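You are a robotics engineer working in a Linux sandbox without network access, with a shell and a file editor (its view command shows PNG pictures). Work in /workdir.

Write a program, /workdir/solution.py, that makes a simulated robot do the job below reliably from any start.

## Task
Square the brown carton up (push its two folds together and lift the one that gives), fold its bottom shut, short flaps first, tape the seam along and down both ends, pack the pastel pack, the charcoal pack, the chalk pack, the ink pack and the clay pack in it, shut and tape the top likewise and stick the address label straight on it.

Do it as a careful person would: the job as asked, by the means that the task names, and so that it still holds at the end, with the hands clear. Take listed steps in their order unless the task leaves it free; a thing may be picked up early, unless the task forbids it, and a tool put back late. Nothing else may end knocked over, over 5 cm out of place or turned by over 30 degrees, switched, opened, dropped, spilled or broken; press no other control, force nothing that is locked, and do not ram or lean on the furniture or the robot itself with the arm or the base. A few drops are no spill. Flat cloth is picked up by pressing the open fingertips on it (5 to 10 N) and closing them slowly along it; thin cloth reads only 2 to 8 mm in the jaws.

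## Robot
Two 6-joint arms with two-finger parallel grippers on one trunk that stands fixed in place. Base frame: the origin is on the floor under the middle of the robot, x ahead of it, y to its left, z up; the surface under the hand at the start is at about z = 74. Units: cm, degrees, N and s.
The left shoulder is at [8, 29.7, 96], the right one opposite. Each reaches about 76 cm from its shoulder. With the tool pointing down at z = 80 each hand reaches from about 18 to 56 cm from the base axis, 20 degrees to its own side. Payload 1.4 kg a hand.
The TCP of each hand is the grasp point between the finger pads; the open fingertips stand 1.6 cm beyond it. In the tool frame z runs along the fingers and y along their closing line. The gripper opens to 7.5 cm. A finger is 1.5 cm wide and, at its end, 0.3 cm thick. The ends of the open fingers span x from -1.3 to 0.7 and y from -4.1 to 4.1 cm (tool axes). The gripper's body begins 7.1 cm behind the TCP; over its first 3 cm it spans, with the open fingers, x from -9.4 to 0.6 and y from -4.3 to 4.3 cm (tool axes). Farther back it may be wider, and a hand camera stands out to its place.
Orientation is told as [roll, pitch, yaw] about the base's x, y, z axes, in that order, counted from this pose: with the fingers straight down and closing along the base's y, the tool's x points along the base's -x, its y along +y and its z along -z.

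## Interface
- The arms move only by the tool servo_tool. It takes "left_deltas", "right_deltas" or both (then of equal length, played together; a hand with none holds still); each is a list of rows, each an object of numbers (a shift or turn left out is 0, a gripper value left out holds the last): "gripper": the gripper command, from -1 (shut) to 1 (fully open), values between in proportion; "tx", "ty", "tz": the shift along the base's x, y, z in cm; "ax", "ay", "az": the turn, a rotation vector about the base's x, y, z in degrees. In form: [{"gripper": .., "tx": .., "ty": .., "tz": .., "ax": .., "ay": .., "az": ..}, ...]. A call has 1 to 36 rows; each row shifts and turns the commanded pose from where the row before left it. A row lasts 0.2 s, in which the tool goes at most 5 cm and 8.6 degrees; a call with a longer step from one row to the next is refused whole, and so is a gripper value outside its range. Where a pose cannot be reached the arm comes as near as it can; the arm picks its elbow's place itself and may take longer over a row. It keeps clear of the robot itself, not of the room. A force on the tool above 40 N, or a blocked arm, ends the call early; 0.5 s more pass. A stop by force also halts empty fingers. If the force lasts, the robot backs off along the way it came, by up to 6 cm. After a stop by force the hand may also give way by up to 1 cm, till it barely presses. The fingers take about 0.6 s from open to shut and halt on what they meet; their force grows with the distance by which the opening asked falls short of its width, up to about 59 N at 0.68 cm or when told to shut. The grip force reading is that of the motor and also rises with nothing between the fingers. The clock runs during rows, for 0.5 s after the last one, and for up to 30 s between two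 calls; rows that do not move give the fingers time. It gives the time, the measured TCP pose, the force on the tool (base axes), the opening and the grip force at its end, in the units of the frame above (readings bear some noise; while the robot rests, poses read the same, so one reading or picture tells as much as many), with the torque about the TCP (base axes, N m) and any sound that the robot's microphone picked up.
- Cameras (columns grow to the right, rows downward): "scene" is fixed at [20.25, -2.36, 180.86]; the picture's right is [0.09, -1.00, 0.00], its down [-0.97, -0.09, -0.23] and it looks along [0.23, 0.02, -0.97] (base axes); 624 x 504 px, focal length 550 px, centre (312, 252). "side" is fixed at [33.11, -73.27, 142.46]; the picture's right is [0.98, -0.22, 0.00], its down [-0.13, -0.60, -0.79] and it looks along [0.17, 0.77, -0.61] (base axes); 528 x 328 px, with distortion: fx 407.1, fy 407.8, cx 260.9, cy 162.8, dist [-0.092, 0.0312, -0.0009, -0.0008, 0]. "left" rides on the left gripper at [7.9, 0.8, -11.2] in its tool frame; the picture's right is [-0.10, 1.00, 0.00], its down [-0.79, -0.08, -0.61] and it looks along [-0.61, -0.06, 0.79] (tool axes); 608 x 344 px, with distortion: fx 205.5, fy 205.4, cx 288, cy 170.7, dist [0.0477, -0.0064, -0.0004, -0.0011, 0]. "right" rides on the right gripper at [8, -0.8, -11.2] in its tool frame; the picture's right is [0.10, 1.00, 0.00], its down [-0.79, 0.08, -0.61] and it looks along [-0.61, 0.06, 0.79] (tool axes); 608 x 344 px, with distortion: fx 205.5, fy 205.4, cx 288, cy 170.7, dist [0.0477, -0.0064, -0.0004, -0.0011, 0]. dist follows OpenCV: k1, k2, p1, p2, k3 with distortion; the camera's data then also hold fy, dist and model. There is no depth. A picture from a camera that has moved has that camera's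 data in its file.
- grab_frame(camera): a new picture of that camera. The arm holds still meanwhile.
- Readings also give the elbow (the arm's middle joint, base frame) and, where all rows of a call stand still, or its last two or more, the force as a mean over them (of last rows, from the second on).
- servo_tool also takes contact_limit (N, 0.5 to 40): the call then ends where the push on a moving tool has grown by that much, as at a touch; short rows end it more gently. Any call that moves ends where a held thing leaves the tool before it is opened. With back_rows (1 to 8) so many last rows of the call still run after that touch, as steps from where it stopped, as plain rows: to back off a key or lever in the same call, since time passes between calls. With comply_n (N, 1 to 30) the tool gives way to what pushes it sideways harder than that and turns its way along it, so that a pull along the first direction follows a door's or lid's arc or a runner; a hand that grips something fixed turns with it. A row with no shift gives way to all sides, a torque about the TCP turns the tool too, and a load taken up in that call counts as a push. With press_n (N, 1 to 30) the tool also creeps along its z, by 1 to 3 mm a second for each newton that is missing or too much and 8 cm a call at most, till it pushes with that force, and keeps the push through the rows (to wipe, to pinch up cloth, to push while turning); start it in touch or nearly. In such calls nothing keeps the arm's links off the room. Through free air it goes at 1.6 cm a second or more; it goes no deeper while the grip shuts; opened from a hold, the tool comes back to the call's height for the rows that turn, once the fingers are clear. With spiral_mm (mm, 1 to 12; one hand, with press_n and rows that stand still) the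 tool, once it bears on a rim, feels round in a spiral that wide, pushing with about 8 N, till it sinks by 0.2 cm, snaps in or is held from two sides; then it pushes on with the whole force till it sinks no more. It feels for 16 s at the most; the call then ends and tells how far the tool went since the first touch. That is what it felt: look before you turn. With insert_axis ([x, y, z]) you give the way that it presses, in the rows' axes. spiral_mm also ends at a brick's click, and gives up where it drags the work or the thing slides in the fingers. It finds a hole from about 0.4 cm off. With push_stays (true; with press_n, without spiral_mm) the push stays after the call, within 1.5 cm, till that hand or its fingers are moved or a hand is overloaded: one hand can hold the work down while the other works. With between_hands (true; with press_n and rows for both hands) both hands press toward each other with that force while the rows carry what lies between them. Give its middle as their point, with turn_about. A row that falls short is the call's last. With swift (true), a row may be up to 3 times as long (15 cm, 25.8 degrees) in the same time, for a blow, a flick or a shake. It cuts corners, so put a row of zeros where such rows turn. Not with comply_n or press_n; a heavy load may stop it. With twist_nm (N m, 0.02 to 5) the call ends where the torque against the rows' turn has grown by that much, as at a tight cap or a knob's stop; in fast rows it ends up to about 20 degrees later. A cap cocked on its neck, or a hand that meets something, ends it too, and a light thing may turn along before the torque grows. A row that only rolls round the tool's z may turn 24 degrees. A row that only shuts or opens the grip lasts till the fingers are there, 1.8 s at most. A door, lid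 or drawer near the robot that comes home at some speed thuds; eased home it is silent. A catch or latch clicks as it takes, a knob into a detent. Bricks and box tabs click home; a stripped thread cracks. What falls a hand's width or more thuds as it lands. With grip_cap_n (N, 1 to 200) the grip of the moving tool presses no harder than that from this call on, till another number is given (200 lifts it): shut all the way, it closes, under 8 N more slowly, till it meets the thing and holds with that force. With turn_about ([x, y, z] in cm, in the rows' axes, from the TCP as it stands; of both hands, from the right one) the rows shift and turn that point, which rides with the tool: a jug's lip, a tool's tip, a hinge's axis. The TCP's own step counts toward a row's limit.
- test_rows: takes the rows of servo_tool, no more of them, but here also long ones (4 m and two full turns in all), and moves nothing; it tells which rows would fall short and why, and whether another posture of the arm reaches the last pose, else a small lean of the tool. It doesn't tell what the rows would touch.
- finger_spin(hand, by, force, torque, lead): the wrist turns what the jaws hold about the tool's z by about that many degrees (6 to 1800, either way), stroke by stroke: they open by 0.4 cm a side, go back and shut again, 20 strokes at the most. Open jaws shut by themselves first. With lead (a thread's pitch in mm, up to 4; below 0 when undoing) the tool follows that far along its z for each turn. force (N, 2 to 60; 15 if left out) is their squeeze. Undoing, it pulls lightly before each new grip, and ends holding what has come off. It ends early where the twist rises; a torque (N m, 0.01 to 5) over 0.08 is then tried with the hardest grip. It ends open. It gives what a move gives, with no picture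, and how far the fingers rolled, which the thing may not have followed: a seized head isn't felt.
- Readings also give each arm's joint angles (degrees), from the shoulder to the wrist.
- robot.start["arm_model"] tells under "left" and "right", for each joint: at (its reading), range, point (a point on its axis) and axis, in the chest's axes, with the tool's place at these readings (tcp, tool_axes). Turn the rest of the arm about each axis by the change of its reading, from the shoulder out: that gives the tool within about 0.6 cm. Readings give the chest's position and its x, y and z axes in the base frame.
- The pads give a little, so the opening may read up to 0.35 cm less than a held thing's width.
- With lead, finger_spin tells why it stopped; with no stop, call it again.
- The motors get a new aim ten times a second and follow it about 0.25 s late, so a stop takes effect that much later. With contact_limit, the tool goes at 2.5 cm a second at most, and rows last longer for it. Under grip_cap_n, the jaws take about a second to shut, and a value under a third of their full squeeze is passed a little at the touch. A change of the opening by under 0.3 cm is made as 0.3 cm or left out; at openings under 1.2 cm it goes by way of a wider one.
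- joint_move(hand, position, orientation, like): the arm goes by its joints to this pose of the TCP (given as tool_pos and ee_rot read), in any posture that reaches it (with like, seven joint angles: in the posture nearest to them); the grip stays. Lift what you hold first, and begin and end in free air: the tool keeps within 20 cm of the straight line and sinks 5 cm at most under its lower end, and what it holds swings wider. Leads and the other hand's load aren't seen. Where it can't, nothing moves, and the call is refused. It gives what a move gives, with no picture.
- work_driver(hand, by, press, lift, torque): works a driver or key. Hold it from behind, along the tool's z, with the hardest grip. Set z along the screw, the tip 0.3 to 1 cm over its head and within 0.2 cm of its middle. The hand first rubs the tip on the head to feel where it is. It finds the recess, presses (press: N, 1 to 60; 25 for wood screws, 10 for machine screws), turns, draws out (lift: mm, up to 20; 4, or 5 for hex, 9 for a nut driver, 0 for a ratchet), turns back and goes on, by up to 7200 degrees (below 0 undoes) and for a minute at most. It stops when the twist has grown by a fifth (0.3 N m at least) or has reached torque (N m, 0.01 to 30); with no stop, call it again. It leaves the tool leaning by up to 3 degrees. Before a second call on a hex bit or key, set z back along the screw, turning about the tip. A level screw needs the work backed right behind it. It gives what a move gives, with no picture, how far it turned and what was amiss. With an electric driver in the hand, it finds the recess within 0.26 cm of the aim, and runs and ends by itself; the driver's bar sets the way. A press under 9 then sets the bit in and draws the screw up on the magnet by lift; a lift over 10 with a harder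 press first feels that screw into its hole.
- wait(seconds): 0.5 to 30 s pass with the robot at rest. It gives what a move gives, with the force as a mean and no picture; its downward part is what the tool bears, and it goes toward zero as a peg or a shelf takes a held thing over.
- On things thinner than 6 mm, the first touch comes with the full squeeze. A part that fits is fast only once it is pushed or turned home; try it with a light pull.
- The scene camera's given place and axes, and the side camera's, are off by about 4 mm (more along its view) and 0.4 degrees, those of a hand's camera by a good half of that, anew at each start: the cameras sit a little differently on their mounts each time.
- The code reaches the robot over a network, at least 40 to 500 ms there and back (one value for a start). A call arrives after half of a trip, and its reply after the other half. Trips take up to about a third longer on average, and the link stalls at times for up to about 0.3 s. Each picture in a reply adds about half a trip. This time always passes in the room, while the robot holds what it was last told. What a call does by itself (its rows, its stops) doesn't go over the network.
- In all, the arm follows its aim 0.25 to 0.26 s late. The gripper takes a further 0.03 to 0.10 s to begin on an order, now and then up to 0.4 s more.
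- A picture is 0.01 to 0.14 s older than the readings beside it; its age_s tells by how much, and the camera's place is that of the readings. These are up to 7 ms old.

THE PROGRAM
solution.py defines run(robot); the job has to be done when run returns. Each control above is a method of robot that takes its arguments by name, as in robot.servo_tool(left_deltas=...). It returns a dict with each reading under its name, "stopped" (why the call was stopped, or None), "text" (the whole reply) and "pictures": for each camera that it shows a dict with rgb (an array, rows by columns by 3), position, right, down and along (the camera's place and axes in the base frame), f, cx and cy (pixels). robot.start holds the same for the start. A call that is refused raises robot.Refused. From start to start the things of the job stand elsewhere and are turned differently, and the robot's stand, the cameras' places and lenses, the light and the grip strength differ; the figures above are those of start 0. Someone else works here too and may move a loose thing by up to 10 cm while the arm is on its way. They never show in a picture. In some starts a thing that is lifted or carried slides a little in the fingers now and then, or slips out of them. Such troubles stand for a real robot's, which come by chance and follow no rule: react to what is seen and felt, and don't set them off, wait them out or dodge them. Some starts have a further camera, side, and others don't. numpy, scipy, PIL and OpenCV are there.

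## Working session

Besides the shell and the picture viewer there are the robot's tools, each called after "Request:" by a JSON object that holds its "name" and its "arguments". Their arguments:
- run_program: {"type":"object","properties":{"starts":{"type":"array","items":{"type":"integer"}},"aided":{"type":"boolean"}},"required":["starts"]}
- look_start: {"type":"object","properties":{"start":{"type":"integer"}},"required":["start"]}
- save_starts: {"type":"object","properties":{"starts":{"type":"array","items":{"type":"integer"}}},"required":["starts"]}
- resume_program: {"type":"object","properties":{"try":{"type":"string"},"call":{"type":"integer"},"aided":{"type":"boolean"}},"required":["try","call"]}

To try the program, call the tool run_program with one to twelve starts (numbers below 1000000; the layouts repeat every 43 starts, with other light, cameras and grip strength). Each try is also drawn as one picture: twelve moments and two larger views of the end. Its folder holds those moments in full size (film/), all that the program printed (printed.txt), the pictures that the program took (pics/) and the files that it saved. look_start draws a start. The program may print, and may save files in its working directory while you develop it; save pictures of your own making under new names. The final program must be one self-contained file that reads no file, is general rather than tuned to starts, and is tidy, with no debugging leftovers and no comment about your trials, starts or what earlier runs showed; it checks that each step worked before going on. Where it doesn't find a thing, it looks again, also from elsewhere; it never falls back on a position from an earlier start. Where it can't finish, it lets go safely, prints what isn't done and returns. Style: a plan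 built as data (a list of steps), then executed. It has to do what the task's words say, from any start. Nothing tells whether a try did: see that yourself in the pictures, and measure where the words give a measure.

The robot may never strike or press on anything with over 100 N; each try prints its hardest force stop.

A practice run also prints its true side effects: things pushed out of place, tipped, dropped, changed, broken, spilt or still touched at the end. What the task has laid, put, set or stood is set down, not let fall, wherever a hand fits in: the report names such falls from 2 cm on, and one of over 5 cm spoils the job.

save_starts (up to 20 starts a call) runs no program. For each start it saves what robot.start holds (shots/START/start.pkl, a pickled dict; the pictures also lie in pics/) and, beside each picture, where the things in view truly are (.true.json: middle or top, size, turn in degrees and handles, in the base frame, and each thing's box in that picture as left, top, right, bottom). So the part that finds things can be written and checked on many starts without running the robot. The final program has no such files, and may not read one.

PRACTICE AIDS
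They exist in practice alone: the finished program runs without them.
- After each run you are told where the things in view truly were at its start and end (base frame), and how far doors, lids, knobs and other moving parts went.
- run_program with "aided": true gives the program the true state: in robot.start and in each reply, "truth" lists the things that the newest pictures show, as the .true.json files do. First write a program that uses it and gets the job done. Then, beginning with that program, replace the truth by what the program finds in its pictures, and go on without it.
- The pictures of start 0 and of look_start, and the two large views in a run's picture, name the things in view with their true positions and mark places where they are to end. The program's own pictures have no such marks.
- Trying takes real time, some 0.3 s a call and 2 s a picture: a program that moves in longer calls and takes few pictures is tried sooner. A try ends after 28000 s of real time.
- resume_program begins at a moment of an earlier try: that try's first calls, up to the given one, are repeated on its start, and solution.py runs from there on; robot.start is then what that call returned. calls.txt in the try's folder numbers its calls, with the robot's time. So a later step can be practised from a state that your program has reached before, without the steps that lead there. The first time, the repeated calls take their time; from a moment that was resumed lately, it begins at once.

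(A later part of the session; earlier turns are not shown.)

```bash
cd /workdir; cat parts/p4* 
```

```text
# ---------------------------------------------------------------- looking round

TIP = vec(0, 0, 1.6)
PARKED = {"left": (vec(11, 11, 99), turn(Z, -80) @ DOWN), "right": (vec(11, -47, 99), turn(Z, -80) @ DOWN)}
ASIDE = (vec(30, 28, 97), turn(Z, -40) @ DOWN)
# Joint angles, the same for both arms: high ones to search from, and unlike ones that show how far the joints are off.
LOOKOUTS = np.array([(0, 0, 82, 86, 90, 0), (25, 12, 72, 84, 90, -5), (15, -18, 100, 84, 90, 35)])
POSTURES = np.array([(-7, 41, 75, 75, 38, 0), (8, 17, 103, 34, 62, 67), (43, 24, 84, 55, 72, 89), (55, 25, 92, 68, 117, 41),
                     (20, 7, 117, 46, 91, 37), (34, -4, 134, 25, 113, -20), (29, 12, 112, 65, 95, -75), (21, 31, 77, 61, 91, -35)])
LASTING_ERRORS, PASSING_ERRORS = vec(1.5, 1.5, 1.5, 4, 2.5, 3, 2, 1.2, 0.8), vec(0.25, 0.25, 0.25, 0.6, 0.6, 0.5, 0.1, 0.1, 0.1)


def leaning(towards, lean, roll=0):
    """Tool axes with the fingers leant from straight down towards a heading; unrolled, the camera is underneath."""
    return turn(Z, towards) @ turn(Y, -lean) @ DOWN @ turn(Z, roll)


def margin(hand, *poses):
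    return inverse(hand, *stacked(poses))[1].min()


def footprint(place, size, z=TABLE + 1):
    """Points that cover a thing's outline at a height."""
    return on(place, [(x * size[0], y * size[1], 0) for x in np.linspace(-0.5, 0.5, 5) for y in (-0.5, 0, 0.5)], z)


class Job(Rig):
    """The robot with what it knows of the things."""

    def __init__(self, robot):
        super().__init__(robot)
        self.front, self.work, self.pack_taken_at, self.loosened, self.places = None, None, None, False, {}
        self.crease, self.flaps, self.grasp, self.anchors = BOTTOM_UP, dict.fromkeys(FLAPS, 0), None, set()
        self.solids["wall"] = block((50, 47, 110), (90, 5, 60))
        self.solids["things"] = block((60, 0, TABLE), (45, 70, 8))

    def picture(self, camera):
        return self.call("grab_frame", camera=camera)["pictures"][camera]

    def view(self, camera="scene"):
        picture = self.picture(camera)
        return View(picture, self, compose(self.pose(camera), undo(self.read_pose(camera))) if camera in SIDE else UNMOVED)

    def views(self, name):
        """Looks at a thing: first as the arms are, then with them out of the way, then from elsewhere."""
        yield self.view()
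        self.park(*[hand for hand in SIDE if not self.held[hand]])
        yield self.view()
        if "side" in self.robot.start["pictures"]:
            yield self.view("side")
        hand = "right" if name in ("gun", "label") else "left"
        for q in LOOKOUTS:
            if not self.held[hand] and self.clearance(hand, q) > 2:
                self.travel(hand, forward(hand, q)[:2], hold=2)
                yield self.view(hand)

    def park(self, *hands):
        for hand in hands:
            if norm(self.aim[hand][0] - PARKED[hand][0]) > 3:
                self.travel(hand, PARKED[hand])

    def room(self, hand, poses, width=0, ignore=()):
        """The least joint margin and the least gap of an arm at these poses."""
        q, margins = inverse(hand, *stacked(poses))
        return margins.min(), self.clearance(hand, q, width, ignore, other=False).min() if margins.min() > 0 else 0

    def gap(self, points, *ignore):
        return min(block_distance(solid, points).min() for name, solid in self.solids.items() if not name.startswith(("table", *ignore)))

    def note(self, name, place):
        """Keeps a thing's place, and its bulk as something to keep clear of."""
        self.places[name] = place
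        if name in PACKS:
            self.solids[name] = standing(place, PACKS[name][1])
        elif name == "flat":
            self.solids["carton"] = standing(place, (37.5, 25, 1.2))
        elif name == "tube":
            self.solids["carton"] = standing(place, (23.5, 25, 15.8))
        elif name == "carton":
            self.solids["carton"] = standing(place, (22.8, 15.8, self.crease + LID - TABLE + FLAP * cos(min(self.flaps.values()))))
        elif name == "label":
            self.solids["feeder"] = standing((*on(place, (2.6, 0, 0))[:2], place[2]), (12, 12, LABEL_Z - TABLE))
        elif name == "gun":
            self.solids["gun handle"] = standing((*on(place, (1, 0, 0))[:2], place[2]), (14, 2.4, 4.5))
            for yaw in (0, 60, 120):
                self.solids[f"gun roll {yaw}"] = standing((*on(place, ROLL)[:2], yaw), (9.8, 5.6, 5.6))
            self.solids["gun nose"] = standing((*on(place, (21, -2, 0))[:2], place[2]), (7.5, 5.5, 5.8))

    def forget(self, name):
        self.solids = {key: solid for key, solid in self.solids.items() if not key.startswith(name)}

    def on_table(self, spot):
        return self.front < spot[0] < self.front + 55 and -25 < spot[1] < 55 and all(
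            block_distance(self.solids[name], at_height(spot, TABLE + 2)) > -1 for name in ("wall", "board", "carton") if name in self.solids)

    def seek(self, view, name):
        """Looks for a thing in one picture, and notes it. Tells whether it was seen."""
        if name in PACKS:
            view.blank(*[(centre, rotation, half + 0.8) for key, (centre, rotation, half) in self.solids.items() if key.startswith(("feeder", "gun"))])
            place = find_pack(view, name, self.on_table)
        elif name == "tube":
            place = find_brown(view, tube_shape, self.places[name], 0.5)
        elif name == "carton":
            place = find_brown(view, lambda values: carton_shape(values, self.crease, self.flaps), self.places[name])
        elif name == "label":
            place = find_label(view)
        else:
            place = {"flat": find_flat, "gun": find_gun}[name](view, self.places.get(name))
        dbg(self, "seek", name, place)
        if place is not None:
            self.note(name, place)
        return place is not None

    def find(self, name):
        if not any(self.seek(view, name) for view in self.views(name)):
            raise Failed(f"the {name} is nowhere to be seen")
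        return self.places[name]

    def seek_near(self, name):
        """Looks at a pack with the left hand's camera, else from elsewhere. Tells how far it is from where it was."""
        known = self.places[name]
        place = find_pack(self.view("left"), name, around(known, 15))
        dbg(self, "seek near", name, place)
        if place is None:
            self.find(name)
            return np.inf
        self.note(name, place)
        return norm((place - known)[:2])

    def moved(self, name, by=1.5):
        """Looks again as the arms are, and tells whether a thing is no longer where it was."""
        known = self.places[name]
        return self.seek(self.view(), name) and max(norm(self.places[name][:2] - known[:2]), abs(self.places[name][2] - known[2]) / 5) > by


class Sighting:
    """A hand camera's picture, which tells how far the outlines of things on the mat lie from where they should."""

    def __init__(self, hand, pose, view):
        self.hand, self.view, self.q = hand, view, inverse(hand, *pose)[0]
        self.mount = compose(undo(pose), (view.origin, view.axes))
        mat, hidden = (view.colours == COLOURS.index("mat")).astype(np.uint8), view.colours == HIDDEN
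        mat = cv2.morphologyEx(cv2.morphologyEx(mat, cv2.MORPH_OPEN, np.ones((3, 3))), cv2.MORPH_CLOSE, np.ones((3, 3)))
        hidden[[0, -1]] = hidden[:, [0, -1]] = True
        mat = mat[tuple(distance_transform_edt(hidden, return_indices=True)[1])] > 0
        self.inside = cv2.GaussianBlur(np.where(mat, distance_transform_edt(mat) - 0.5, 0.5 - distance_transform_edt(~mat)), (0, 0), 1)
        self.free = distance_transform_edt(~hidden)

    def sample(self, image, points, errors):
        """A picture's values at points, for an arm with these errors."""
        self.view.origin, self.view.axes = compose(truly(self.hand, self.q, errors), self.mount)
        return map_coordinates(image, self.view.project(points).T[::-1], order=1, mode="nearest")

    def misses(self, solids, errors):
        """How far inside the mat the solids' outlines lie, in pixels, and how that grows with each error."""
        parts = [corners(solid) for solid in solids]
        points = np.vstack([np.linspace(part[i], part[i ^ bit], int(norm(part[i] - part[i ^ bit]) / 1.2) + 2)[1:-1]
                            for part in parts for i in range(8) for bit in (1, 2, 4) if i & bit])
        points = points[(self.sample(self.free, points, errors) > 3) & (self.view.depth(points) > 3)]
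        points = points[self.sample(cv2.distanceTransform(self.view.outline(parts), cv2.DIST_L2, 3), points, errors) < 1.1]
        slopes = [self.sample(self.inside, points, errors + step) - self.sample(self.inside, points, errors - step) for step in np.eye(9) / 10]
        return self.sample(self.inside, points, errors), 5 * np.array(slopes).T


def fit_errors(sightings, flat, packs):
    """How far an arm's joints and place are off, and the share of the outlines that then fits.

    Each posture has errors of its own besides, from play and sag.
    """
    spread = np.r_[LASTING_ERRORS, np.tile(PASSING_ERRORS, len(sightings))]
    values, pick = np.zeros(len(spread)), np.eye(len(spread)).reshape(-1, 9, len(spread))
    for scale in np.geomspace(40, 1, 24):
        normal, pull, fitting = np.diag(spread ** -2), -values / spread ** 2, []
        for each, mix in zip(sightings, pick[0] + pick[1:]):
            misses, slopes = each.misses(flat + packs * int(scale < 6), mix @ values)
            weighted = (slopes @ mix).T / (1 + (misses / scale) ** 2) ** 2 / (2 * min(scale, 10)) ** 2
            normal, pull = normal + weighted @ slopes @ mix, pull - weighted @ misses
            fitting += list(abs(misses) < 2)
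        values += np.linalg.solve(normal, pull)
    return values[:9], sum(fitting) / max(len(fitting), 200)


def calibrate(job, hand):
    """Looks at the things in several postures, and so learns where a hand truly is."""
    sightings = []
    for q in POSTURES:
        job.travel(hand, forward(hand, q)[:2], width=0, hold=2)
        picture = job.picture(hand)
        sightings.append(Sighting(hand, job.read_pose(hand), View(picture, job)))
    job.park(hand)
    errors, fitting = fit_errors(sightings, flat_panels(job.places["flat"]), [job.solids[name] for name in PACKS])
    dbg(job, "errors", errors, 100 * fitting)
    if job.moved("flat", 0.8) or fitting < 0.35:
        raise Failed(f"the {hand} hand's pictures do not agree with the scene camera's")
    job.errors[hand] = errors
    job.aim[hand] = job.corrected(hand, job.asked[hand])


def choose_work_place(job):
    """The spot where the carton can turn freely, in good reach and with room for the gun's nose at its right end."""
    def cost(spot):
        outline = np.vstack([footprint((*spot, yaw), (22.8, 15.8)) for yaw in (90, 120, TAPING_YAW)])
        nose = on((*spot, TAPING_YAW), [(s, 0, 5) for s in (-14, -17)], TABLE)
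        return (norm((spot - (40.5, 0)) * (1, 0.7)) + 4 * max(0, job.front + 9.5 - spot[0])
                + 4 * max(0, 2 - job.gap(outline, "carton", "body", "gun", *PACKS)) + 4 * max(0, 3 - job.gap(nose, "carton", "gun", *PACKS)))

    return min((vec(x, y) for x in np.arange(39, 44, 0.5) for y in np.arange(-2, 2.6, 0.5)), key=cost)


def survey(job):
    """Finds the room and all the things."""
    job.park(*SIDE)
    view = job.view()
    job.front, solids = find_room(view)
    job.solids.update(solids)
    for name in [name for name in ("flat", "label", "gun", *PACKS) if not job.seek(view, name)]:
        job.find(name)
    job.forget("things")
    job.work = choose_work_place(job)
    dbg(job, "work", job.work, job.front)
```

```bash
cd /workdir; cat parts/p5* 
```

```text
# ---------------------------------------------------------------- squaring the carton and standing it up

JAWS, PITCH = 3.5, 15
SHUT_TIP, OUTER_TIP = vec(-0.3, 0, 1.6), vec(-0.3, JAWS / 2, 1.6)
FOLDING_YAW, TAPING_YAW = 105, 153


def fold_axes(hand, yaw, lean, pitch=0):
    """Tool axes for a fold. A hand that would lean towards the robot is pitched forward, to spare its wrist."""
    pitch = max(pitch, max(88 - yaw, 0) * max(lean - 30, 0) / 22)
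    return turn(Z, yaw - 90) @ turn(X, -lean * SIDE[hand]) @ turn(Y, -pitch) @ DOWN


def notch(angle):
    """Where a corner of this angle lies between the half open fingers."""
    return vec(-0.3, 0, 1.6 - JAWS / 2 * cos(angle / 2) / sin(angle / 2))


def beside_folds(place, aside, up):
    along, across = axes(place)
    middle = at_height(place, TABLE + up) + aside * across
    return {hand: placing(SHUT_TIP, middle + 20 * side * along, fold_axes(hand, place[2], 32 * (side > 0))) for hand, side in SIDE.items()}


def fold_room(job, place, *ignore):
    """How cramped the hands are at the folds of the flat carton, and how far from their middle that is least."""
    def cramp(aside):
        rooms = [job.room(hand, [pose, shifted(pose, 4 * Z)], 0, ("table", "carton", *ignore))
                 for hand, pose in beside_folds(place, aside, 0).items()]
        return sum(max(15 - joints, 0) / 3 + 3 * max(1.6 - gap, 0) for joints, gap in rooms) + 0.3 * abs(aside), aside

    return min(cramp(aside) for aside in (-3, -1.5, 0, 1.5, 3))


def cheapest(options, cost, further):
    """The option with the least sum of two costs; the further one is slow, and worked out only where it can matter."""
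    best, least = None, np.inf
    for value, option in sorted(((cost(option), option) for option in options), key=lambda item: item[0]):
        if value < least and (total := value + further(option)) < least:
            best, least = option, total
    return best


def choose_flat_place(job, *ignore):
    """The place where the flat carton lies clear of the other things, with room for the hands at both its folds."""
    def cost(place):
        outline = np.vstack([footprint(place, (37.5, wide)) for wide in (12, 25)])
        return (0.15 * norm((place - job.places["flat"]) * (1, 1, 0.3)) + 0.1 * norm((place - (job.work[0], 0, 90)) * (1, 0.7, 0.5))
                + max(0, job.front + 11 - place[0]) + 3 * max(0, 1.5 - job.gap(outline, "carton", "body", *ignore, *PACKS))
                + max(0, -min(block_distance(job.solids[name], outline).min() for name in PACKS)))

    places = [job.places["flat"]] + [vec(x, y, yaw) for x in range(34, 48, 2) for y in range(-9, 6, 2) for yaw in (84, 91, 98)]
    return cheapest(places, cost, lambda place: fold_room(job, place, *ignore)[0])


def slide_flat(job):
    """Slides the flat carton under two fingertips, where its folds are hard to get at."""
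    def tips(place, up=0):
        points = {hand: on(place, (11 * side, aside, 1.2 + up), TABLE) for hand, side in SIDE.items()}
        return {hand: placing(TIP, point, leaning(heading(point - arm_base(hand)), 18)) for hand, point in points.items()}

    def press(place, push):
        job.follow({hand: [pushing(hand, pose, TIP, push - 5 * Z)] for hand, pose in tips(place).items()}, speed=1, hold=1)

    for _ in range(3):
        place = job.find("flat")
        goal, aside = choose_flat_place(job), np.clip(place[0] - 39, -6, 7)
        dbg(job, "flat goal", place, goal, vec(*fold_room(job, place)), vec(*fold_room(job, goal)))
        if fold_room(job, place)[0] < fold_room(job, goal)[0] + 1.2 and astray(place, goal) < 2:
            return
        for hand, pose in tips(place, 4).items():
            job.travel(hand, pose, width=0, hold=1)
        if not job.moved("flat"):
            job.follow({hand: [pose] for hand, pose in tips(place).items()}, speed=1)
            press(place, 0 * Z)
            press(goal, 2 * unit(at_height(goal - place, 0) + 1e-6 * X))
            job.follow({hand: [job.pose(hand), shifted(job.pose(hand), 5 * Z)] for hand in SIDE}, speed=1.5)
            job.note("flat", goal)
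            job.park(*SIDE)
            view = job.view()
            for name in PACKS:
                job.seek(view, name)


def reach_folds(job):
    """Sets the shut fingertips on the table beside the two folds. Tells how far from their middle they are."""
    for _ in range(3):
        aside = fold_room(job, job.places["flat"])[1]
        for hand, pose in beside_folds(job.places["flat"], aside, 7).items():
            job.travel(hand, pose, width=0, hold=1)
        if not job.moved("flat"):
            break
    for up, speed in ((2, 1.2), (-0.6, 0.3)):
        job.follow({hand: [shifted(pose, job.aim[hand][0] - job.pose(hand)[0])]
                    for hand, pose in beside_folds(job.places["flat"], aside, up).items()}, speed, hold=1)
    dbg(job, "touch", aside, fold_room(job, job.places["flat"])[0], [job.spot(hand, SHUT_TIP) for hand in SIDE], job.force("left"), job.force("right"))
    if max(job.spot(hand, SHUT_TIP)[2] for hand in SIDE) > TABLE + 1.5:
        raise Failed("a fingertip found no room beside its fold")
    return aside


class Folds:
    """Pushes the flat carton's folds together between a fingertip of each hand."""

    def __init__(self, job, spot):
        self.job, self.spots, self.yaw = job, {"left": spot, "right": SHUT_TIP}, job.places["flat"][2]
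        self.along = axes(job.places["flat"])[0]
        self.left = self.tip("left")
        self.right = at_height(self.left - 37.4 * self.along, self.tip("right")[2] + 0.1)

    def tip(self, hand):
        return self.job.spot(hand, self.spots[hand])

    def squeeze(self, force, lean, tilt=0, down=0):
        """Pushes with the left fold lifted to a tilt, and tells how far apart the fingertips are."""
        left = self.left - 37 * (1 - cos(tilt)) * self.along + 37 * sin(tilt) * Z
        push = force * unit(self.right - left)
        self.job.follow({"left": [bearing("left", self.spots["left"], left, fold_axes("left", self.yaw, lean), push - down * Z)],
                         "right": [self.pusher(-push)]}, speed=1, spin=3, hold=1)
        return norm(self.tip("left") - self.tip("right"))

    def pusher(self, force):
        return bearing("right", SHUT_TIP, self.right, fold_axes("right", self.yaw, 0), force - Z)

    def buckle(self, lean, down):
        """Pushes ever harder while lifting the left fold. Tells whether it gave."""
        self.job.line("right", self.pusher(3 * self.along), speed=1, hold=1)
        gaps = [self.squeeze(7, lean, down=down)]
        dbg(self.job, "height", self.tip("left")[2] - self.left[2])
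        self.left, self.right = self.tip("left"), self.tip("right")
        for force in range(8, 27, 3):
            gaps.append(self.squeeze(force, lean + 25, 18))
            if gaps[-1] < max(gaps) - 1:
                break
        dbg(self.job, "gaps", force, vec(*gaps), "truth")
        return 1 < max(gaps) - gaps[-1] < 3.5

    def lay_down(self, lean):
        self.squeeze(5, lean + 25, 18)
        self.left, self.right = self.left - 2 * self.along, self.right - 2 * self.along
        self.squeeze(4, lean, 1)
        self.left, self.right = self.left + 1.2 * self.along + 0.3 * Z, self.right - 0.8 * self.along
        self.squeeze(0, lean, 1)


def raise_tip(job, height):
    level = job.pose("left")[0][2] + height
    for _ in range(10):
        if level - job.pose("left")[0][2] > 0.07:
            job.shift("left", Z * min(level - job.pose("left")[0][2] + 0.15, 0.5), hold=1)


def loosen(job, height):
    """Makes the creases give for the first time: a fingertip at this height has to meet the left fold at its very hinge."""
    raise_tip(job, height)
    folds = Folds(job, SHUT_TIP)
    gave = folds.buckle(32, 0 if height else 2)
    folds.lay_down(32)
    return gave


def straddle_fold(job, floor):
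    """Brings the left hand's half open fingers over the left fold, the outer one just over the table."""
    tip, yaw = job.spot("left", SHUT_TIP), job.places["flat"][2]
    over, down = (placing(OUTER_TIP, at_height(tip, floor + up), fold_axes("left", yaw, 15)) for up in (3, 0.2))
    job.line("left", shifted(job.aim["left"], 3 * Z), over, width=JAWS, hold=2)
    job.line("left", shifted(down, job.aim["left"][0] - job.pose("left")[0]), speed=0.5, hold=1)
    job.settle("left", down[0], 0.15)
    dbg(job, "straddled", job.spot("left", OUTER_TIP)[2] - floor, "truth")


def wall_way(yaw, angle):
    return cos(angle) * axes((0, 0, yaw))[0] + sin(angle) * Z


def lying_spot(job):
    return vec(min(job.work[0], job.front + 22.5), job.work[1], TABLE)


def on_corner(foot, yaw, angle, seat, push=None):
    """The left hand's aim with the lifted fold between its fingers, and its force; the right fold is at the foot."""
    corner = foot + 15.3 * wall_way(yaw, 0) + 22.2 * wall_way(yaw, angle)
    force = min(12, 0.15 * norm(foot - corner) / sin(angle)) * unit(foot - corner) if push is None else push * wall_way(yaw, angle + 90)
    force, share = force - seat * wall_way(yaw, angle), min(1, (angle - 35) / 45)
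    rotation = fold_axes("left", yaw, min(60, 90 - angle / 2), PITCH * share)
    return bearing("left", (1 - share) * OUTER_TIP + share * notch(angle), corner, rotation, force), force


def open_up(job, aside):
    """Opens the buckled carton while sliding it to the work place. Tells where its right fold then is."""
    start, first = at_height(job.spot("right", SHUT_TIP), TABLE + 0.6), job.places["flat"][2]
    end = lying_spot(job) + vec(aside, -4, 0.6)
    lag, lead = 0 * Z, 0 * Z
    for angle, share, lean, up, seat, push in ((50, 0.2, 4, 0.2, 1, None), (65, 0.55, 15, 0.5, 1, None), (74, 0.8, 23, 0.8, 1, None),
                                               (82, 1, 28, 1, 1, None), (88, 1, 30, 1, 3, 1.5)):
        foot, yaw = start + share * (end - start), first + share * (90 - first)
        aim, force = on_corner(foot + 0.7 * lag * (1, 1, 0), yaw, angle, seat, push)
        pusher = bearing("right", SHUT_TIP, foot + up * Z + lead, fold_axes("right", yaw, lean), (0.7 - force @ wall_way(yaw, 0)) * wall_way(yaw, 0) - 0.7 * Z)
        job.follow({"left": [aim], "right": [pusher]}, speed=1.5, spin=3)
        lag = job.spot("right", SHUT_TIP) - foot - up * Z
        lead = np.clip(lead - lag * (0, 0.3, 0.7), (0, -1, -0.3), (0, 2.5, 1))
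        dbg(job, "opening", angle, lag, lead, "truth")
    foot = at_height(job.spot("right", SHUT_TIP), TABLE + 0.5)
    job.line("left", on_corner(foot, 90, 88, 3, 1.5)[0], speed=1.5)
    job.shift("right", 5 * Z - 6 * Y, speed=2)
    job.solids["carton"] = standing((foot[0] - aside, foot[1] + HALF_SHORT, 90), (16.5, 25, 22.8))
    job.park("right")
    return foot


def set_creases(job, foot):
    """Pushes the carton past square and onto a long side, and holds it there till its creases have set. It springs back to square."""
    def on_top(angle, force):
        point = foot + 15.3 * (sin(angle) * Z + (0.7 * cos(angle) - 0.7) * Y)
        return bearing("left", OUTER_TIP, point, fold_axes("left", 90, 5 + angle / 2, PITCH), -force * Z)

    job.line("left", *[on_corner(foot, 90, angle, 3, 1.5)[0] for angle in (105, 120, 132)], speed=2, spin=4)
    dbg(job, "leant", job.spot("left", notch(132)) - foot, "truth")
    job.line("left", on_top(45, 6), speed=1.2, spin=4)
    job.wait(20)
    height = job.spot("left", OUTER_TIP)[2] - TABLE
    dbg(job, "bent", job.spot("left", OUTER_TIP) - foot, "truth")
    job.line("left", on_top(60, 2), on_top(75, 0), on_top(90, 0), shifted(on_top(90, 0), 5 * Z), speed=1.5, hold=2)
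    job.note("tube", vec(lying_spot(job)[0], foot[1] - 2, 90))
    if abs(height - 11.3) > 2:
        raise Failed("the carton got away while its creases were bent")


def square(job):
    if "tube" in job.places and job.seek(job.view(), "tube"):
        return
    for height in (0, 0.3, 0.45):
        slide_flat(job)
        aside = reach_folds(job)
        floor = job.spot("left", SHUT_TIP)[2]
        job.loosened = job.loosened or loosen(job, height)
        if job.loosened:
            straddle_fold(job, floor)
            folds = Folds(job, OUTER_TIP)
            if folds.buckle(15, 0):
                set_creases(job, open_up(job, aside))
                job.find("tube")
                return
            folds.lay_down(15)
            job.loosened = False
        job.follow({hand: [shifted(job.aim[hand], 7 * Z)] for hand in SIDE})
    raise Failed("neither fold gave")


def flap_pinch(centre, yaw, tipped, lead, depth=5):
    """The pose that holds the upper flap of the lying carton when that is tipped up by an angle."""
    body = turn(Z, yaw - 90) @ turn(Y, tipped)
    flap = body @ turn(Y, lead)
    return placing(TIP, centre + body @ vec(-4.7, 2.5, 7.5) - (FLAP - depth) * flap[:, 0], flap @ turn(Z, -48) @ frame(X, Y))


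def stand_up(job):
    """Takes the carton by a bottom flap and stands it on its top flaps."""
    def entering(depth, lead, up):
        point, rotation = flap_pinch(centre, yaw, 0, 0, depth)
        return placing(TIP, point + rotation @ TIP + up * Z, turn(axes(place)[0], lead) @ rotation)

    job.park("right")
    for _ in range(3):
        place = job.places["tube"]
        centre, yaw = at_height(place, TABLE + HALF_SHORT + 0.1) + 2 * HALF_SHORT * cos(place[3]) * axes(place)[0], place[2]
        job.travel("left", entering(-3, 25, 2), width=OPEN, hold=1)
        if not job.moved("tube", 2):
            break
    job.line("left", entering(4.5, 20, 0.7), speed=1.5, hold=1)
    job.grip("left", 0, grip_cap_n=200)
    dbg(job, "pinched", job.width("left"), "truth")
    if not 0.1 < job.width("left") < 1:
        raise Failed("the fingers missed the flap")
    path = []
    for tipped in range(10, 91, 8):
        share = np.interp(tipped, (16, 70), (0, 1))
        at = at_height(centre + share * (at_height(job.work, 0) - centre), TABLE + 2.5 + 12.5 * sin(tipped) + HALF_SHORT * cos(tipped))
        path.append(flap_pinch(at, yaw + share * (FOLDING_YAW - yaw), tipped, np.interp(tipped, (10, 45, 90), (15, 5, 10)), 4.5))
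    job.line("left", *path, speed=2.5, spin=5, hold=2)
    dbg(job, "hung", "truth")
    stood = at_height(job.work, 86.4)
    job.line("left", flap_pinch(stood + 0.2 * Z, FOLDING_YAW, 90, 4, 4.5), flap_pinch(stood, FOLDING_YAW, 90, 0, 4.5), speed=1, spin=3, hold=1)
    job.grip("left", 3.75)
    job.line("left", flap_pinch(stood, FOLDING_YAW, 90, 0, -2.5), speed=2, hold=1)
    job.note("carton", vec(*job.work, FOLDING_YAW))
    job.find("carton")
```

```bash
cd /workdir; cat parts/p6* 
```

```text
# ---------------------------------------------------------------- the flaps

FACE = vec(0.4, 0, 1.6)


def other(hand):
    return "right" if hand == "left" else "left"


def short_grip(job, depth):
    """The left hand's pose on the upright short flap at its end."""
    along, across = axes(job.places["carton"])
    rotation = frame(sin(28) * across - cos(28) * Z, -across)
    point = at_height(job.places["carton"], job.crease + 3) + HALF_LONG * along + 0.5 * across
    return backed(placing(TIP, point, rotation), (4.5 - depth) / cos(28))


def long_grip(job, depth):
    """The right hand's pose on the upright near long flap."""
    along, across = axes(job.places["carton"])
    lean = 44 - 1.3 * depth
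    point = at_height(job.places["carton"], job.crease + 7.85 - depth) + (0.6 * depth - 9.7) * along - HALF_SHORT * across
    return placing(TIP, point, frame(sin(lean) * along - cos(lean) * Z, -along))


def hold_flap(job, hand, grip):
    """Holds the carton still by an upright flap."""
    if hand in job.anchors:
        return
    for _ in range(3):
        job.travel(hand, grip(job, -2), width=5, hold=1)
        if job.anchors or not job.moved("carton"):
            break
    job.line(hand, shifted(grip(job, 4.5), job.aim[hand][0] - job.pose(hand)[0]), speed=2, hold=1)
    job.settle(hand, grip(job, 4.5)[0], 0.3, 1)
    job.grip(hand, 0, grip_cap_n=200)
    dbg(job, "hold", hand, job.width(hand), "truth")
    if not 0.1 < job.width(hand) < 1:
        raise Failed("the fingers missed the flap")
    job.anchors.add(hand)


def leave_flap(job, hand, grip):
    if hand in job.anchors:
        job.grip(hand, 5)
        job.line(hand, grip(job, -2))
        job.anchors.remove(hand)


def along_crease(job, hand):
    """Tool axes with the fingers leant in from a hand's end of the carton, parallel to its long walls."""
    end = SIDE[hand] * axes(job.places["carton"])[0]
    return turn(end, -5 * (hand == "left")) @ frame(-sin(53) * end - cos(53) * Z, end)


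class Bender:
    """Pushes a flap over with shut fingertips. It feels where they are, and adapts its push so that they do not slide."""

    # How far to bend, the first force, the angle by which the flap may run ahead, the fingertips' last distance from the
    # crease, and how far the wall gives way unfelt for each newton.
    WAYS = {"left": (153, 6, 6, 5.8, 0), "right": (153, 6, 6, 5.8, 0), "far": (87, 8.3, 3, 4.7, 0.06), "near": (87, 8.3, 3, 5.2, 0.06)}

    def __init__(self, job, name):
        self.job, self.name, self.short, self.hand = job, name, name in SIDE, {"far": "left", "near": "right"}.get(name, name)
        self.until, self.force, self.lead, self.last_radius, self.give = self.WAYS[name]
        self.along, self.across = axes(job.places["carton"])
        self.end = SIDE[self.hand] * self.along
        self.out, self.edge = (self.end, self.across) if self.short else (SIDE[self.hand] * self.across, self.end)
        self.hinge = at_height(job.places["carton"], job.crease)
        self.hinge += HALF_LONG * self.out if self.short else HALF_SHORT * self.out + 0.8 * self.end + 0.35 * Z
        self.angle, self.farther, self.aside, self.drift = job.flaps[name], 0, 0, 0 * Z

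    def flap(self, angle):
        return cos(angle) * Z - sin(angle) * self.out

    def crease(self, angle, force):
        return self.hinge + self.drift - self.give * force * cos(angle) * self.out

    def radius(self, angle):
        return np.interp(angle, (25, 70), (5.8 if self.short else 5.6, self.last_radius))

    def contact(self, angle):
        """The tool's axes, and the spot of it that touches."""
        if not self.short:
            return along_crease(self.job, self.hand), FACE
        lean, spin = np.interp(angle, (0, 60, 80, 100, 130, 160), (28, 34, 38, 40, 28, 12)), np.interp(angle, (15, 60), (0, 90))
        rotation = turn(self.along, -10) @ frame(-sin(lean) * self.end - cos(lean) * Z, sin(spin) * self.end - cos(spin) * self.across)
        return rotation, vec(0.4 * sin(spin), 0, 1.6)

    def aim(self, angle, force=0, off=0, held_as=None):
        rotation, spot = self.contact(angle if held_as is None else held_as)
        point = self.crease(angle, force) + self.aside * self.edge
        point += (self.radius(angle) + self.farther) * self.flap(angle) - (0.3 + off) * self.flap(angle + 90)
        return bearing(self.hand, spot, point, rotation, force * self.flap(angle + 90))

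    def way(self):
        return self.hand, [self.aim(0, off=2.7)] + [self.aim(angle) for angle in range(0, self.until, 20)]

    def feel(self, goal, force):
        """The flap's angle, and how far the fingertips are from the crease and from their place along it."""
        arm = self.job.spot(self.hand, self.contact(goal)[1]) + 0.3 * self.flap(goal + 90) - self.crease(goal, force)
        return goal + wrap(np.degrees(np.arctan2(-arm @ self.out, arm[2])) - goal), np.hypot(arm @ self.out, arm[2]), arm @ self.edge

    def bend(self, backing, drift):
        """Bends the flap step by step, and tells whether it got there.

        The other hand takes the push: backing gives its aim for a level force, and drift how far the carton has given way.
        """
        job, hand, force, before = self.job, self.hand, self.force, self.aim(self.angle, off=2.7)
        job.travel(hand, before, width=0, hold=1)
        job.settle(hand, before[0], 0.3, 1)
        lag = (job.aim[hand][0] - before[0]) * self.short
        self.farther, self.aside = lag @ self.flap(self.angle), lag @ self.edge
        steps = [(self.angle, 0), (self.angle + 15, 0.6 * force), (self.angle + 23, force)]
        for _ in range(24):
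            job.follow({hand: [self.aim(*step) for step in steps], other(hand): [backing(push * cos(angle)) for angle, push in steps]},
                       speed=1.2, spin=5)
            self.drift, goal = drift(), steps[-1][0]
            self.angle, reach, off = self.feel(goal, force)
            dbg(job, self.name, round(goal), round(self.angle), reach, off, force, self.farther, self.drift @ self.out, *["truth"] * (not self.short))
            if not 2.8 < reach < 7.7 or not self.short and self.angle > goal + 20 and reach > 6.3:
                job.flaps[self.name] = max(job.flaps[self.name], 0.62 * goal)
                break
            job.flaps[self.name] = max(job.flaps[self.name], 0.62 * self.angle - 3)
            if self.angle > self.until:
                return True
            force = np.clip(force + 0.12 * (goal + self.lead - self.angle), 3, 13)
            self.farther = np.clip(self.farther * (1 if self.short else 0.6) + 0.45 * (self.radius(self.angle) - reach), -1.2, 1.4 if self.short else 0.6)
            self.aside = np.clip(self.aside - 0.5 * off, -1.5, 1.5) * self.short
            steps = [(min(self.angle + 10, self.until + 7), force)]
        return False

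    def finish(self, bent):
        """Holds the bent flap till its crease has set, and lets it spring back."""
        job = self.job
        if not bent:
            here = job.pose(self.hand)
            job.line(self.hand, here, shifted(here, 4 * Z), shifted(here, self.out + 9 * Z), speed=2)
            raise Failed(f"the fingers slid off the {self.name} flap")
        job.wait(3 if self.short else 5)
        dbg(job, "bent", vec(*self.feel(self.angle, 0)), "truth")
        self.farther = self.aside = 0
        steps = [(at, off) for at, off in ((130, 0), (100, 0), (75, 1), (55, 2.5)) if at < self.angle] + [(30, 5)]
        job.line(self.hand, *[self.aim(at, off=off, held_as=self.angle) for at, off in steps], speed=2)
        job.note("carton", job.places["carton"])


def keep_in_reach(job, ways):
    """Looks at the carton, and steers it back where it stands so that the hands cannot go their ways round it."""
    job.find("carton")
    if any(min(job.room(hand, poses, 0, ("carton", *PACKS))) < 0 for hand, poses in ways()):
        steer(job, 96, 0.8)


def fold_short(job, name):
    """Bends a short flap far in, so that it springs back to level. The other hand holds an upright flap."""
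    anchor = other(name)
    if not job.anchors:
        keep_in_reach(job, lambda: [("left", [short_grip(job, -2)]), ("right", [long_grip(job, -2)]), Bender(job, name).way()])
    hold_flap(job, anchor, long_grip if anchor == "right" else short_grip)
    leave_flap(job, name, short_grip if name == "left" else long_grip)
    bender, rest, origin = Bender(job, name), job.aim[anchor], job.pose(anchor)[0]
    bent = bender.bend(lambda push: pushing(anchor, rest, 0 * Z, 0.6 * push * bender.out), lambda: (job.pose(anchor)[0] - origin) * (1, 1, 0))
    job.line(anchor, rest)
    bender.finish(bent)


def behind_wall(job, hand, force=0, off=0, up=0):
    """The aim with which shut fingers back a long wall at its crease: the left hand's the far one, the right hand's the near one."""
    along, across = axes(job.places["carton"])
    rotation, s, thick = (along_crease(job, hand), -0.5, 1.2) if hand == "left" else (leaning(heading(across) + 30, 36, -69), 1.5, 0.3)
    point = at_height(job.places["carton"], job.crease - 2 + up) + s * along + (HALF_SHORT + thick + off) * SIDE[hand] * across
    return bearing(hand, FACE, point, rotation, -force * (SIDE[hand] * across + 0.25 * Z))


def fold_long(job, name):
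    """Folds a long flap while the other hand backs the opposite wall."""
    hand = "right" if name == "far" else "left"
    leave_flap(job, "right", long_grip)
    keep_in_reach(job, lambda: [(hand, [behind_wall(job, hand, 0, 2.5, 3)]), Bender(job, name).way()])
    for _ in range(3):
        job.travel(hand, behind_wall(job, hand, 0, 2.5, 3), width=0, hold=1)
        if not job.moved("carton"):
            break
    job.line(hand, behind_wall(job, hand, 0, 2), hold=1, speed=1.5)
    job.settle(hand, behind_wall(job, hand, 0, 2)[0], 0.3, 1)
    job.line(hand, behind_wall(job, hand), speed=0.7)
    bender, wall = Bender(job, name), behind_wall(job, hand)[0]
    bent = bender.bend(lambda push: behind_wall(job, hand, 0.8 * push), lambda: (job.pose(hand)[0] - wall) @ bender.out * bender.out)
    job.line(hand, behind_wall(job, hand), behind_wall(job, hand, 0, 3), behind_wall(job, hand, 0, 3, 5))
    bender.finish(bent)


# ---------------------------------------------------------------- moving the carton between two fingertips

PIVOT_Z = 82.6


class Clamp:
    """Holds the carton with shut fingertips on the middles of its end walls, or of its sides.

    Fingers that lean by 42 degrees or less get a hold on the card; flatter ones reach farther, but slide.
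    """

    def __init__(self, job, z, lean, roll, force, swing=10, sideways=False):
        self.job, self.z, self.lean, self.roll, self.force, self.swing, self.sideways = job, z, lean, roll, force, swing, sideways

    def axis(self, place, limit=(0, 180)):
        return axes((0, 0, np.clip(place[2] - 90 * self.sideways, *limit)))[0]

    def pose(self, hand, place, off=0, up=0):
        side, half = SIDE[hand], HALF_SHORT if self.sideways else HALF_LONG
        facing = self.axis(place, vec(69, 111) + 11 * side)
        rotation = turn(facing, -self.swing) @ leaning(heading(-side * facing), self.lean, -self.roll * side)
        return placing(TIP, at_height(place, self.z + up) + (half + 0.5 + off) * side * self.axis(place), rotation)

    def reaches(self, *places):
        rooms = [self.job.room(hand, [self.pose(hand, place, off) for place in places for off in (0, 2.5)], 0, ("carton", *PACKS)) for hand in SIDE]
        return all(joints > 0 and gap > -0.5 for joints, gap in rooms)

    def carry(self, places, up=0, share=1, speed=1, spin=4, hold=1):
        self.job.follow({hand: [pushing(hand, self.pose(hand, place, 0, up), TIP, 0.45 * Z * (up > 1) - share * self.force * side * self.axis(place))
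                                for place in places] for hand, side in SIDE.items()}, speed, spin, hold=hold)

    def take(self):
        job = self.job
        for _ in range(3):
            for hand in SIDE:
                job.travel(hand, self.pose(hand, job.places["carton"], 2.5), width=0, hold=1)
            if not job.moved("carton"):
                break
        place = job.places["carton"][:3]
        for hand in SIDE:
            job.settle(hand, self.pose(hand, place, 2.5)[0], 0.25, 1)
        for share in (0, 1):
            self.carry([place], share=share, hold=share)
        return place

    def leave(self, place):
        self.job.follow({hand: [self.pose(hand, place, off, up) for off, up in ((0, 0), (2.5, 0), (3, 3))] for hand in SIDE}, speed=1.5)
        self.job.note("carton", place)


def choose_clamp(job, place, goal):
    """A hold that brings the carton to a goal, or else as far towards it as can be, and that place."""
    z, lean, force = job.crease - 2.5, np.interp(job.work[0], (41, 43.5), (50, 56)), 5.5 if job.crease == BOTTOM_UP else 8
    for share in (1, 0.6, 0.3):
        to = place + share * (goal - place)
        for swing in (10, 25, 40, -10):
            for fits, clamp in ((max(place[2], to[2]) < 120, Clamp(job, z, 42, 70, force, swing)),
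                                (min(place[2], to[2]) > 120, Clamp(job, z, 42, 70, force, swing, True)), (True, Clamp(job, z, lean, 10, force, swing))):
                if fits and clamp.reaches(place, to):
                    return clamp, to
    raise Failed("the carton is out of reach")


def astray(place, goal):
    """How far a place is from a goal, in shares of what does no harm."""
    return max(norm((place - goal)[:2]) / 2.5, abs(place[2] - goal[2]) / 5)


def steer(job, yaw, slack=1):
    """Slides and turns the carton to the work place, unless it is near enough. The fingers lead it by as much as it trails."""
    goal = vec(*job.work, yaw)
    for passes in range(5):
        place = job.find("carton")[:3]
        if astray(place, goal) < slack + 0.2 * passes:
            return
        clamp, to = choose_clamp(job, place, goal)
        aim, ahead = clamp.take(), to
        for _ in range(4):
            clamp.carry(np.linspace(aim, ahead, int(astray(aim, ahead) / 3) + 2)[1:], speed=1.2, hold=2)
            job.note("carton", ahead)
            job.seek(job.view(), "carton")
            before, place, aim = place, job.places["carton"][:3], ahead
            ahead = to + np.clip(aim + 0.8 * (to - place) - to, (-2.5, -2.5, -16), (2.5, 2.5, 16))
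            dbg(job, "steer", clamp.lean, clamp.sideways, clamp.swing, to, aim, place)
            if not 0.5 < astray(place, to) < astray(before, to) - 0.1 or clamp.lean > 45 or not clamp.reaches(ahead):
                break
        clamp.leave((aim + place) / 2)
    raise Failed("the carton would not follow the fingers")


def turn_over(job):
    """Lifts the carton by its ends, below its middle, so that its shut end swings down."""
    steer(job, 90, 1.8)
    x, clamp = max(min(job.work[0], 40), job.front + 9), Clamp(job, PIVOT_Z, 42, 70, 7, 20)
    goal = vec(x - 1, max(job.work[1], 1.5 * (x - 40)), 90)
    clamp.carry(np.linspace(clamp.take(), goal, 4)[1:], hold=0)
    for clamp.swing, hold in ((20, 1), (-20, 3), (0, 1)):
        clamp.carry([goal], 7.4, spin=5, hold=hold)
    dbg(job, "hung", "truth")
    clamp.carry([goal], -0.3, speed=0.8)
    clamp.leave(goal)
    if np.min(tape_leg(job, "left")) > TAPE_CONTRAST:
        raise Failed("the carton did not swing over")
    job.crease, job.flaps = UPRIGHT, dict.fromkeys(FLAPS, 0)
    job.find("carton")
```

```bash
cd /workdir; cat parts/p7* 
```

```text
# ---------------------------------------------------------------- the tape gun; a grasp is the hand's pose in the gun's axes

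PLAIN = (vec(1.5, 0, -0.8), DOWN)
REVERSED = (vec(5, 0, -0.8), turn(Y, -25) @ np.diag([1.0, -1.0, -1.0]))
TAPE_CONTRAST = 0.17
GUN_BALLS = np.array([(*ROLL, 5.5), (23.3, -3, 1.3, 1.8), (23.3, -3, -1.3, 1.8), (19.5, 0, 0, 2.7)] + [(x, 0, 0, 1.5) for x in (-5, -2, 1, 4)])


def gun_grip(place, grasp, up=0):
    return compose((at_height(place, GUN_Z + up), turn(Z, place[2])), grasp)


def in_hand(grasp, points):
    return (points - grasp[0]) @ grasp[1]


def carrying(pose, grasp, weight=4.5, force=0 * Z):
    """The aim that makes up for the gun's weight and pushes its roller with a force."""
    loads = ((GUN_WEIGHT_AT, weight * Z), (ROLLER, force))
    q = sum(inverse("right", *pushing("right", pose, in_hand(grasp, spot), load))[0] for spot, load in loads) - inverse("right", *pose)[0]
    return forward("right", np.clip(q, JOINT_LOW + 1, JOINT_HIGH - 1))[:2]


def gun_room(job, place, grasp):
    return job.room("right", [gun_grip(place, grasp, up) for up in (0, 8)], 6, ("table", "gun"))


def take_gun(job, grasp):
    for _ in range(3):
        known = job.places["gun"]
        job.travel("right", gun_grip(known, grasp, 6), width=6, hold=2)
        if not job.seek(job.view("right"), "gun"):
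            job.seek(job.view(), "gun")
        if norm((job.places["gun"] - known)[:2]) < 2.5:
            break
    over, pose = (gun_grip(job.places["gun"], grasp, up) for up in (4, 0))
    if margin("right", over, pose) < 0:
        over, pose = (gun_grip((*job.places["gun"][:2], known[2]), grasp, up) for up in (4, 0))
    job.line("right", over, hold=1)
    job.settle("right", over[0], 0.3, 1)
    job.shift("right", -4 * Z, speed=1.5, hold=1)
    job.settle("right", pose[0], 0.25)
    job.grip("right", 0, grip_cap_n=200)
    dbg(job, "gun taken", job.width("right"), "truth")
    if not 1.7 < job.width("right") < 2.7:
        raise Failed("the fingers missed the gun's handle")
    job.forget("gun")
    job.places.setdefault("gun home", job.places["gun"])
    job.grasp = grasp
    job.hold("right", "gun", np.c_[in_hand(grasp, GUN_BALLS[:, :3]), GUN_BALLS[:, 3]])
    job.line("right", *[carrying(shifted(pose, up * Z), grasp) for up in (2.5, 7)], speed=1.5)
    dbg(job, "lifted", "gun")


def put_gun(job, place):
    job.travel("right", carrying(gun_grip(place, job.grasp, 7), job.grasp))
    job.line("right", carrying(gun_grip(place, job.grasp, 2.5), job.grasp), speed=1.5)
    job.line("right", gun_grip(place, job.grasp, 0.2), speed=0.6, hold=1)
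    job.grip("right", 6)
    job.hold("right", None)
    job.note("gun", place)
    job.line("right", gun_grip(place, job.grasp, 7))


def choose_gun_place(job):
    """A place beside the work where the gun lies turned so far that the hand can take it either way round."""
    def cost(place):
        centres = on(place, GUN_BALLS[:, :3], GUN_Z)
        gap = min((block_distance(job.solids[name], centres) - GUN_BALLS[:, 3]).min() for name in ("cloth", "feeder"))
        gap = min(gap, (norm(centres[:, :2] - job.work) - GUN_BALLS[:, 3]).min() - 16, centres[0, 0] - job.front - 4, place[0] - job.front,
                  *[(block_distance(solid, centres) - GUN_BALLS[:, 3]).min() - 2.5 for solid in in_the_way])
        return 0.1 * norm((place - job.places["gun"]) * (1, 1, 0.3)) + 3 * max(0, 3 - gap)

    def strain(place):
        rooms = [gun_room(job, place, grasp) for grasp in (PLAIN, REVERSED)]
        return sum(0.5 * max(0, 14 - joints) + 3 * max(0, 1.5 - gap) for joints, gap in rooms)

    flat = choose_flat_place(job, "gun")
    in_the_way = (job.solids["carton"], standing(flat, (37.5, 25, 1.2)), standing(flat, (41, 14, 6)), block(lying_spot(job) - 6 * Y, (12.5, 12, 16)))
    return cheapest([vec(x, y, yaw) for x in range(20, 54, 2) for y in range(-52, -24, 2) for yaw in range(25, 95, 7)], cost, strain)


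def fetch_gun(job, grasp):
    """Takes the gun. Where it lies wrongly for this grasp, it is first laid at its rest with the other one."""
    place, spare = job.find("gun"), PLAIN if grasp is REVERSED else REVERSED
    if gun_room(job, place, grasp)[0] < 0 < gun_room(job, place, spare)[0]:
        take_gun(job, spare)
        put_gun(job, job.places["gun rest"])
    take_gun(job, grasp)


def turn_gun(job):
    """Lays the gun so that the hand can take it the way that taping needs."""
    job.places["gun rest"] = choose_gun_place(job)
    fetch_gun(job, PLAIN)
    put_gun(job, job.places["gun rest"])


def return_gun(job):
    home = job.places["gun home"]
    fetch_gun(job, PLAIN)
    put_gun(job, home)
    job.park("right")
    error = job.find("gun") - home
    if norm(error[:2]) > 3 or abs(wrap(error[2])) > 15:
        raise Failed("the gun is not back at its place")


def seam_pose(job, up, s=7.8):
    along = axes(job.places["carton"])[0]
    return placing(FACE, at_height(job.places["carton"], job.crease + LID + up) + s * along, frame(-sin(40) * along - cos(40) * Z, along))


def hold_seam(job):
    """Presses both long flaps flat with the open fingers of the left hand."""
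    for _ in range(3):
        job.travel("left", seam_pose(job, 8), width=OPEN, hold=1)
        if not job.moved("carton"):
            break
    if astray(job.places["carton"][:3], vec(*job.work, TAPING_YAW)) > 2.2:
        raise Failed("the carton has been moved")
    job.line("left", seam_pose(job, 4.5), hold=1)
    job.settle("left", seam_pose(job, 4.5)[0])
    correction = 0 * Z
    for up, force, width in ((3, 5, OPEN), (2, 9, OPEN), (1, 13, OPEN), (0.3, 17, OPEN), (0, 17, 6.2), (0, 17, 5)):
        job.line("left", pushing("left", shifted(seam_pose(job, up), correction), FACE, -force * Z), width=width, speed=1)
        error = job.pose("left")[0] - seam_pose(job, up)[0]
        correction -= 0.6 * error * (1, 1, 0)
        dbg(job, "seam", error @ np.array([*axes(job.places["carton"]), Z]).T, "truth")
        if norm(error[:2]) > 2.5 or error[2] < -2:
            raise Failed("the fingers slid off the long flaps")
    brown, count = job.view().share([footprint(job.places["carton"], (6, 9), job.crease + LID)], "brown")
    dbg(job, "lid", 100 * brown, count)
    if error[2] > 1.5 or min(job.flaps.values()) < 90 and count > 100 and brown < 0.94:
        raise Failed("a long flap stayed open", back=2)


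class Roller:
    """Guides the gun's roller in the plane of the seam: s along it from the carton's middle, up from the lid.

    The gun swivels between the fingers, so the scene camera tells how far it sways out of that plane.
    """

    def __init__(self, job):
        self.job, self.aside, self.sways = job, 0, []
        self.origin = at_height(job.places["carton"], job.crease + LID)
        self.along, self.across = axes(job.places["carton"])

    def aim(self, s, up, tilt, ahead=0, lift=0):
        point = self.origin + s * self.along + up * Z + self.aside * self.across
        gun = placing(ROLLER, point, frame(-self.across, -cos(tilt) * self.along - sin(tilt) * Z))
        return carrying(compose(gun, REVERSED), REVERSED, 2.5, ahead * self.along + lift * Z)

    def go(self, *steps, speed=0.8):
        """Goes through steps of (s, up, the gun's tilt, force ahead, force up), and tells where the roller is."""
        self.job.line("right", *[self.aim(*step) for step in steps], speed=speed, spin=4)
        at = self.job.spot("right", in_hand(REVERSED, ROLLER)) - self.origin
        sway = find_sway(View(self.job.picture("scene")), compose(self.job.pose("right"), undo(REVERSED)))
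        self.sways += [] if sway is None else [sway]
        dbg(self.job, "roller", vec(*steps[-1]), vec(at @ self.along, at[2], at @ self.across - (sway or 0)), self.aside, sway, "roller")
        self.aside = np.clip(np.median(self.sways[-3:] or 0) + 0.6 * (self.aside - at @ self.across), -4, 4)
        return at @ self.along, at[2]


def tape_up_first_end(job, roller):
    job.travel("right", roller.aim(-17.5, -2.5, 70), hold=2)
    low = -9.2 - roller.go((-17, -2.5, 70))[1]
    job.sounds = ""
    for tries_left in (2, 1, 0):
        roller.go((-16.5, -2.5, 70), (-16, low, 70))
        wall, up = roller.go((-12.6, low, 70, 3), (-12.6, low, 70, 7))
        for height in np.arange(up + 2, 5, 1.2):
            s, up = roller.go((wall, height, 70, 6 if up < -2.5 else 3.5, 3))
            if s > wall + 1 or tries_left and up > -2 and "rip" not in job.sounds:
                break
        if s > wall + 1:
            break
    roller.go((wall + 2.2, 1.2, 68, 0, -1), (wall + 2.2, 1.2, 68, 0, -5))
    for s in np.linspace(wall + 2.2, -4.5, 4)[1:]:
        if roller.go((s, 1.2, 66, 0.5, -5))[0] < s - 3:
            raise Failed("the roller did not get over the first edge")


def anchor_pose(job, up, aside=2.5):
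    return placing(TIP, on(job.places["carton"], (-3, -aside, 0.4 + up), job.crease + LID), leaning(268, 62, -60))


def tape_down_second_end(job, roller):
    job.line("left", seam_pose(job, 0.3), seam_pose(job, 3, 10), seam_pose(job, 4, 15), speed=1.5)
    job.shift("left", vec(3, 14, 0))
    for s in (-1, 2.5, 6):
        roller.go((s, 1.2, 60 - 2 * s, 0.5, -5))
    job.travel("left", anchor_pose(job, 3), width=0, hold=1)
    job.settle("left", anchor_pose(job, 3)[0], 0.3, 1)
    job.line("left", anchor_pose(job, 0), pushing("left", anchor_pose(job, 0), TIP, -18 * Z), speed=0.9)
    edge, level = roller.go((7, 1.2, 38, 0, -5))
    for goal in np.arange(7.8, 17, 0.8):
        s, up = roller.go((goal, 1.2, 38, 0, -5))
        if up < level - 1:
            break
        edge = s
    for up in (-0.7, 0, 0.7):
        if roller.go((edge + 1.6, level + up, 38))[1] > level - 2.8:
            break
    for up, force in ((-2.1, 4), (-2.1, 9), (-3.5, 10), (-5.2, 10), (-6.8, 10)):
        if roller.go((edge + 0.9, level + up, 38, -force))[1] > level - 0.8:
            raise Failed("the roller slipped back over the edge")
    roller.go((edge + 0.9, -5.5, 55, -7))
    roller.go((edge + 2.5, -5, 57))
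    dbg(job, "cut", "truth")
    job.line("left", anchor_pose(job, 0), anchor_pose(job, 3, 6), speed=2)
    dbg(job, "anchor off", "truth")
    job.travel("left", ASIDE)
    dbg(job, "aside", "truth")
    roller.go((edge + 3, 4, 50), (edge - 3, 8, 45), speed=2)
    dbg(job, "gun off", "truth")


def tape(job):
    steer(job, TAPING_YAW)
    fetch_gun(job, REVERSED)
    job.find("carton")
    hold_seam(job)
    flaps, job.flaps = job.flaps, dict.fromkeys(FLAPS, 90)
    job.note("carton", job.places["carton"])
    job.moved("carton")
    roller = Roller(job)
    try:
        tape_up_first_end(job, roller)
    except Failed:
        job.flaps = flaps
        raise
    tape_down_second_end(job, roller)
    put_gun(job, job.places["gun rest"])
    job.find("carton")


def contrast(view, centre, along, across):
    """How much more orange or glossy a spot is than the card on both sides of it; nothing is known of a hidden spot."""
    tones = []
    for aside in (0, -5, 5):
        seen = view.outline([centre + aside * across + np.array([(0.6 * a * along + b * across) for a in (-1, 1) for b in (-1, 1)])]) > 0
        seen &= view.colours != HIDDEN
        tones.append(np.log(np.median(view.rgb[seen], 0) + 4) if seen.sum() > 5 else np.full(3, np.nan))
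    red, green, blue = tones[0] - (tones[1] + tones[2]) / 2
    return np.maximum(red - blue, (red + green + blue) / 3)


def tape_leg(job, hand):
    """The contrasts down a hand's end of the carton, seen with that hand's camera."""
    place = job.places["carton"]
    along, across = axes(place)
    job.travel(hand, Clamp(job, job.crease + 2, 56, 0, 0).pose(hand, place, 4), width=0, hold=1)
    view, edge = job.view(hand), at_height(place, job.crease + LID) + SIDE[hand] * HALF_LONG * along
    dbg(job, hand, vec(*[100 * contrast(view, edge - down * Z, Z, across) for down in range(1, 10)]).round())
    return [contrast(view, edge - down * Z, Z, across) for down in (1.5, 2.6, 3.7)]


def check_tape(job, yaw):
    """Turns the carton to the hands, and looks down both its ends and along the seam."""
    steer(job, yaw)
    found = {f"{hand} end": tape_leg(job, hand) for hand in SIDE}
    view, (along, across), top = job.view(), axes(job.places["carton"]), at_height(job.places["carton"], job.crease + LID)
    found["seam"] = [contrast(view, top + s * along, along, across) for s in range(-9, 10, 2)]
    dbg(job, "tape", 100 * vec(*found["seam"]))
    for name, contrasts in found.items():
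        if np.any(np.array(contrasts) < TAPE_CONTRAST):
            raise Failed(f"the tape does not cover the {name}", back=1)
```

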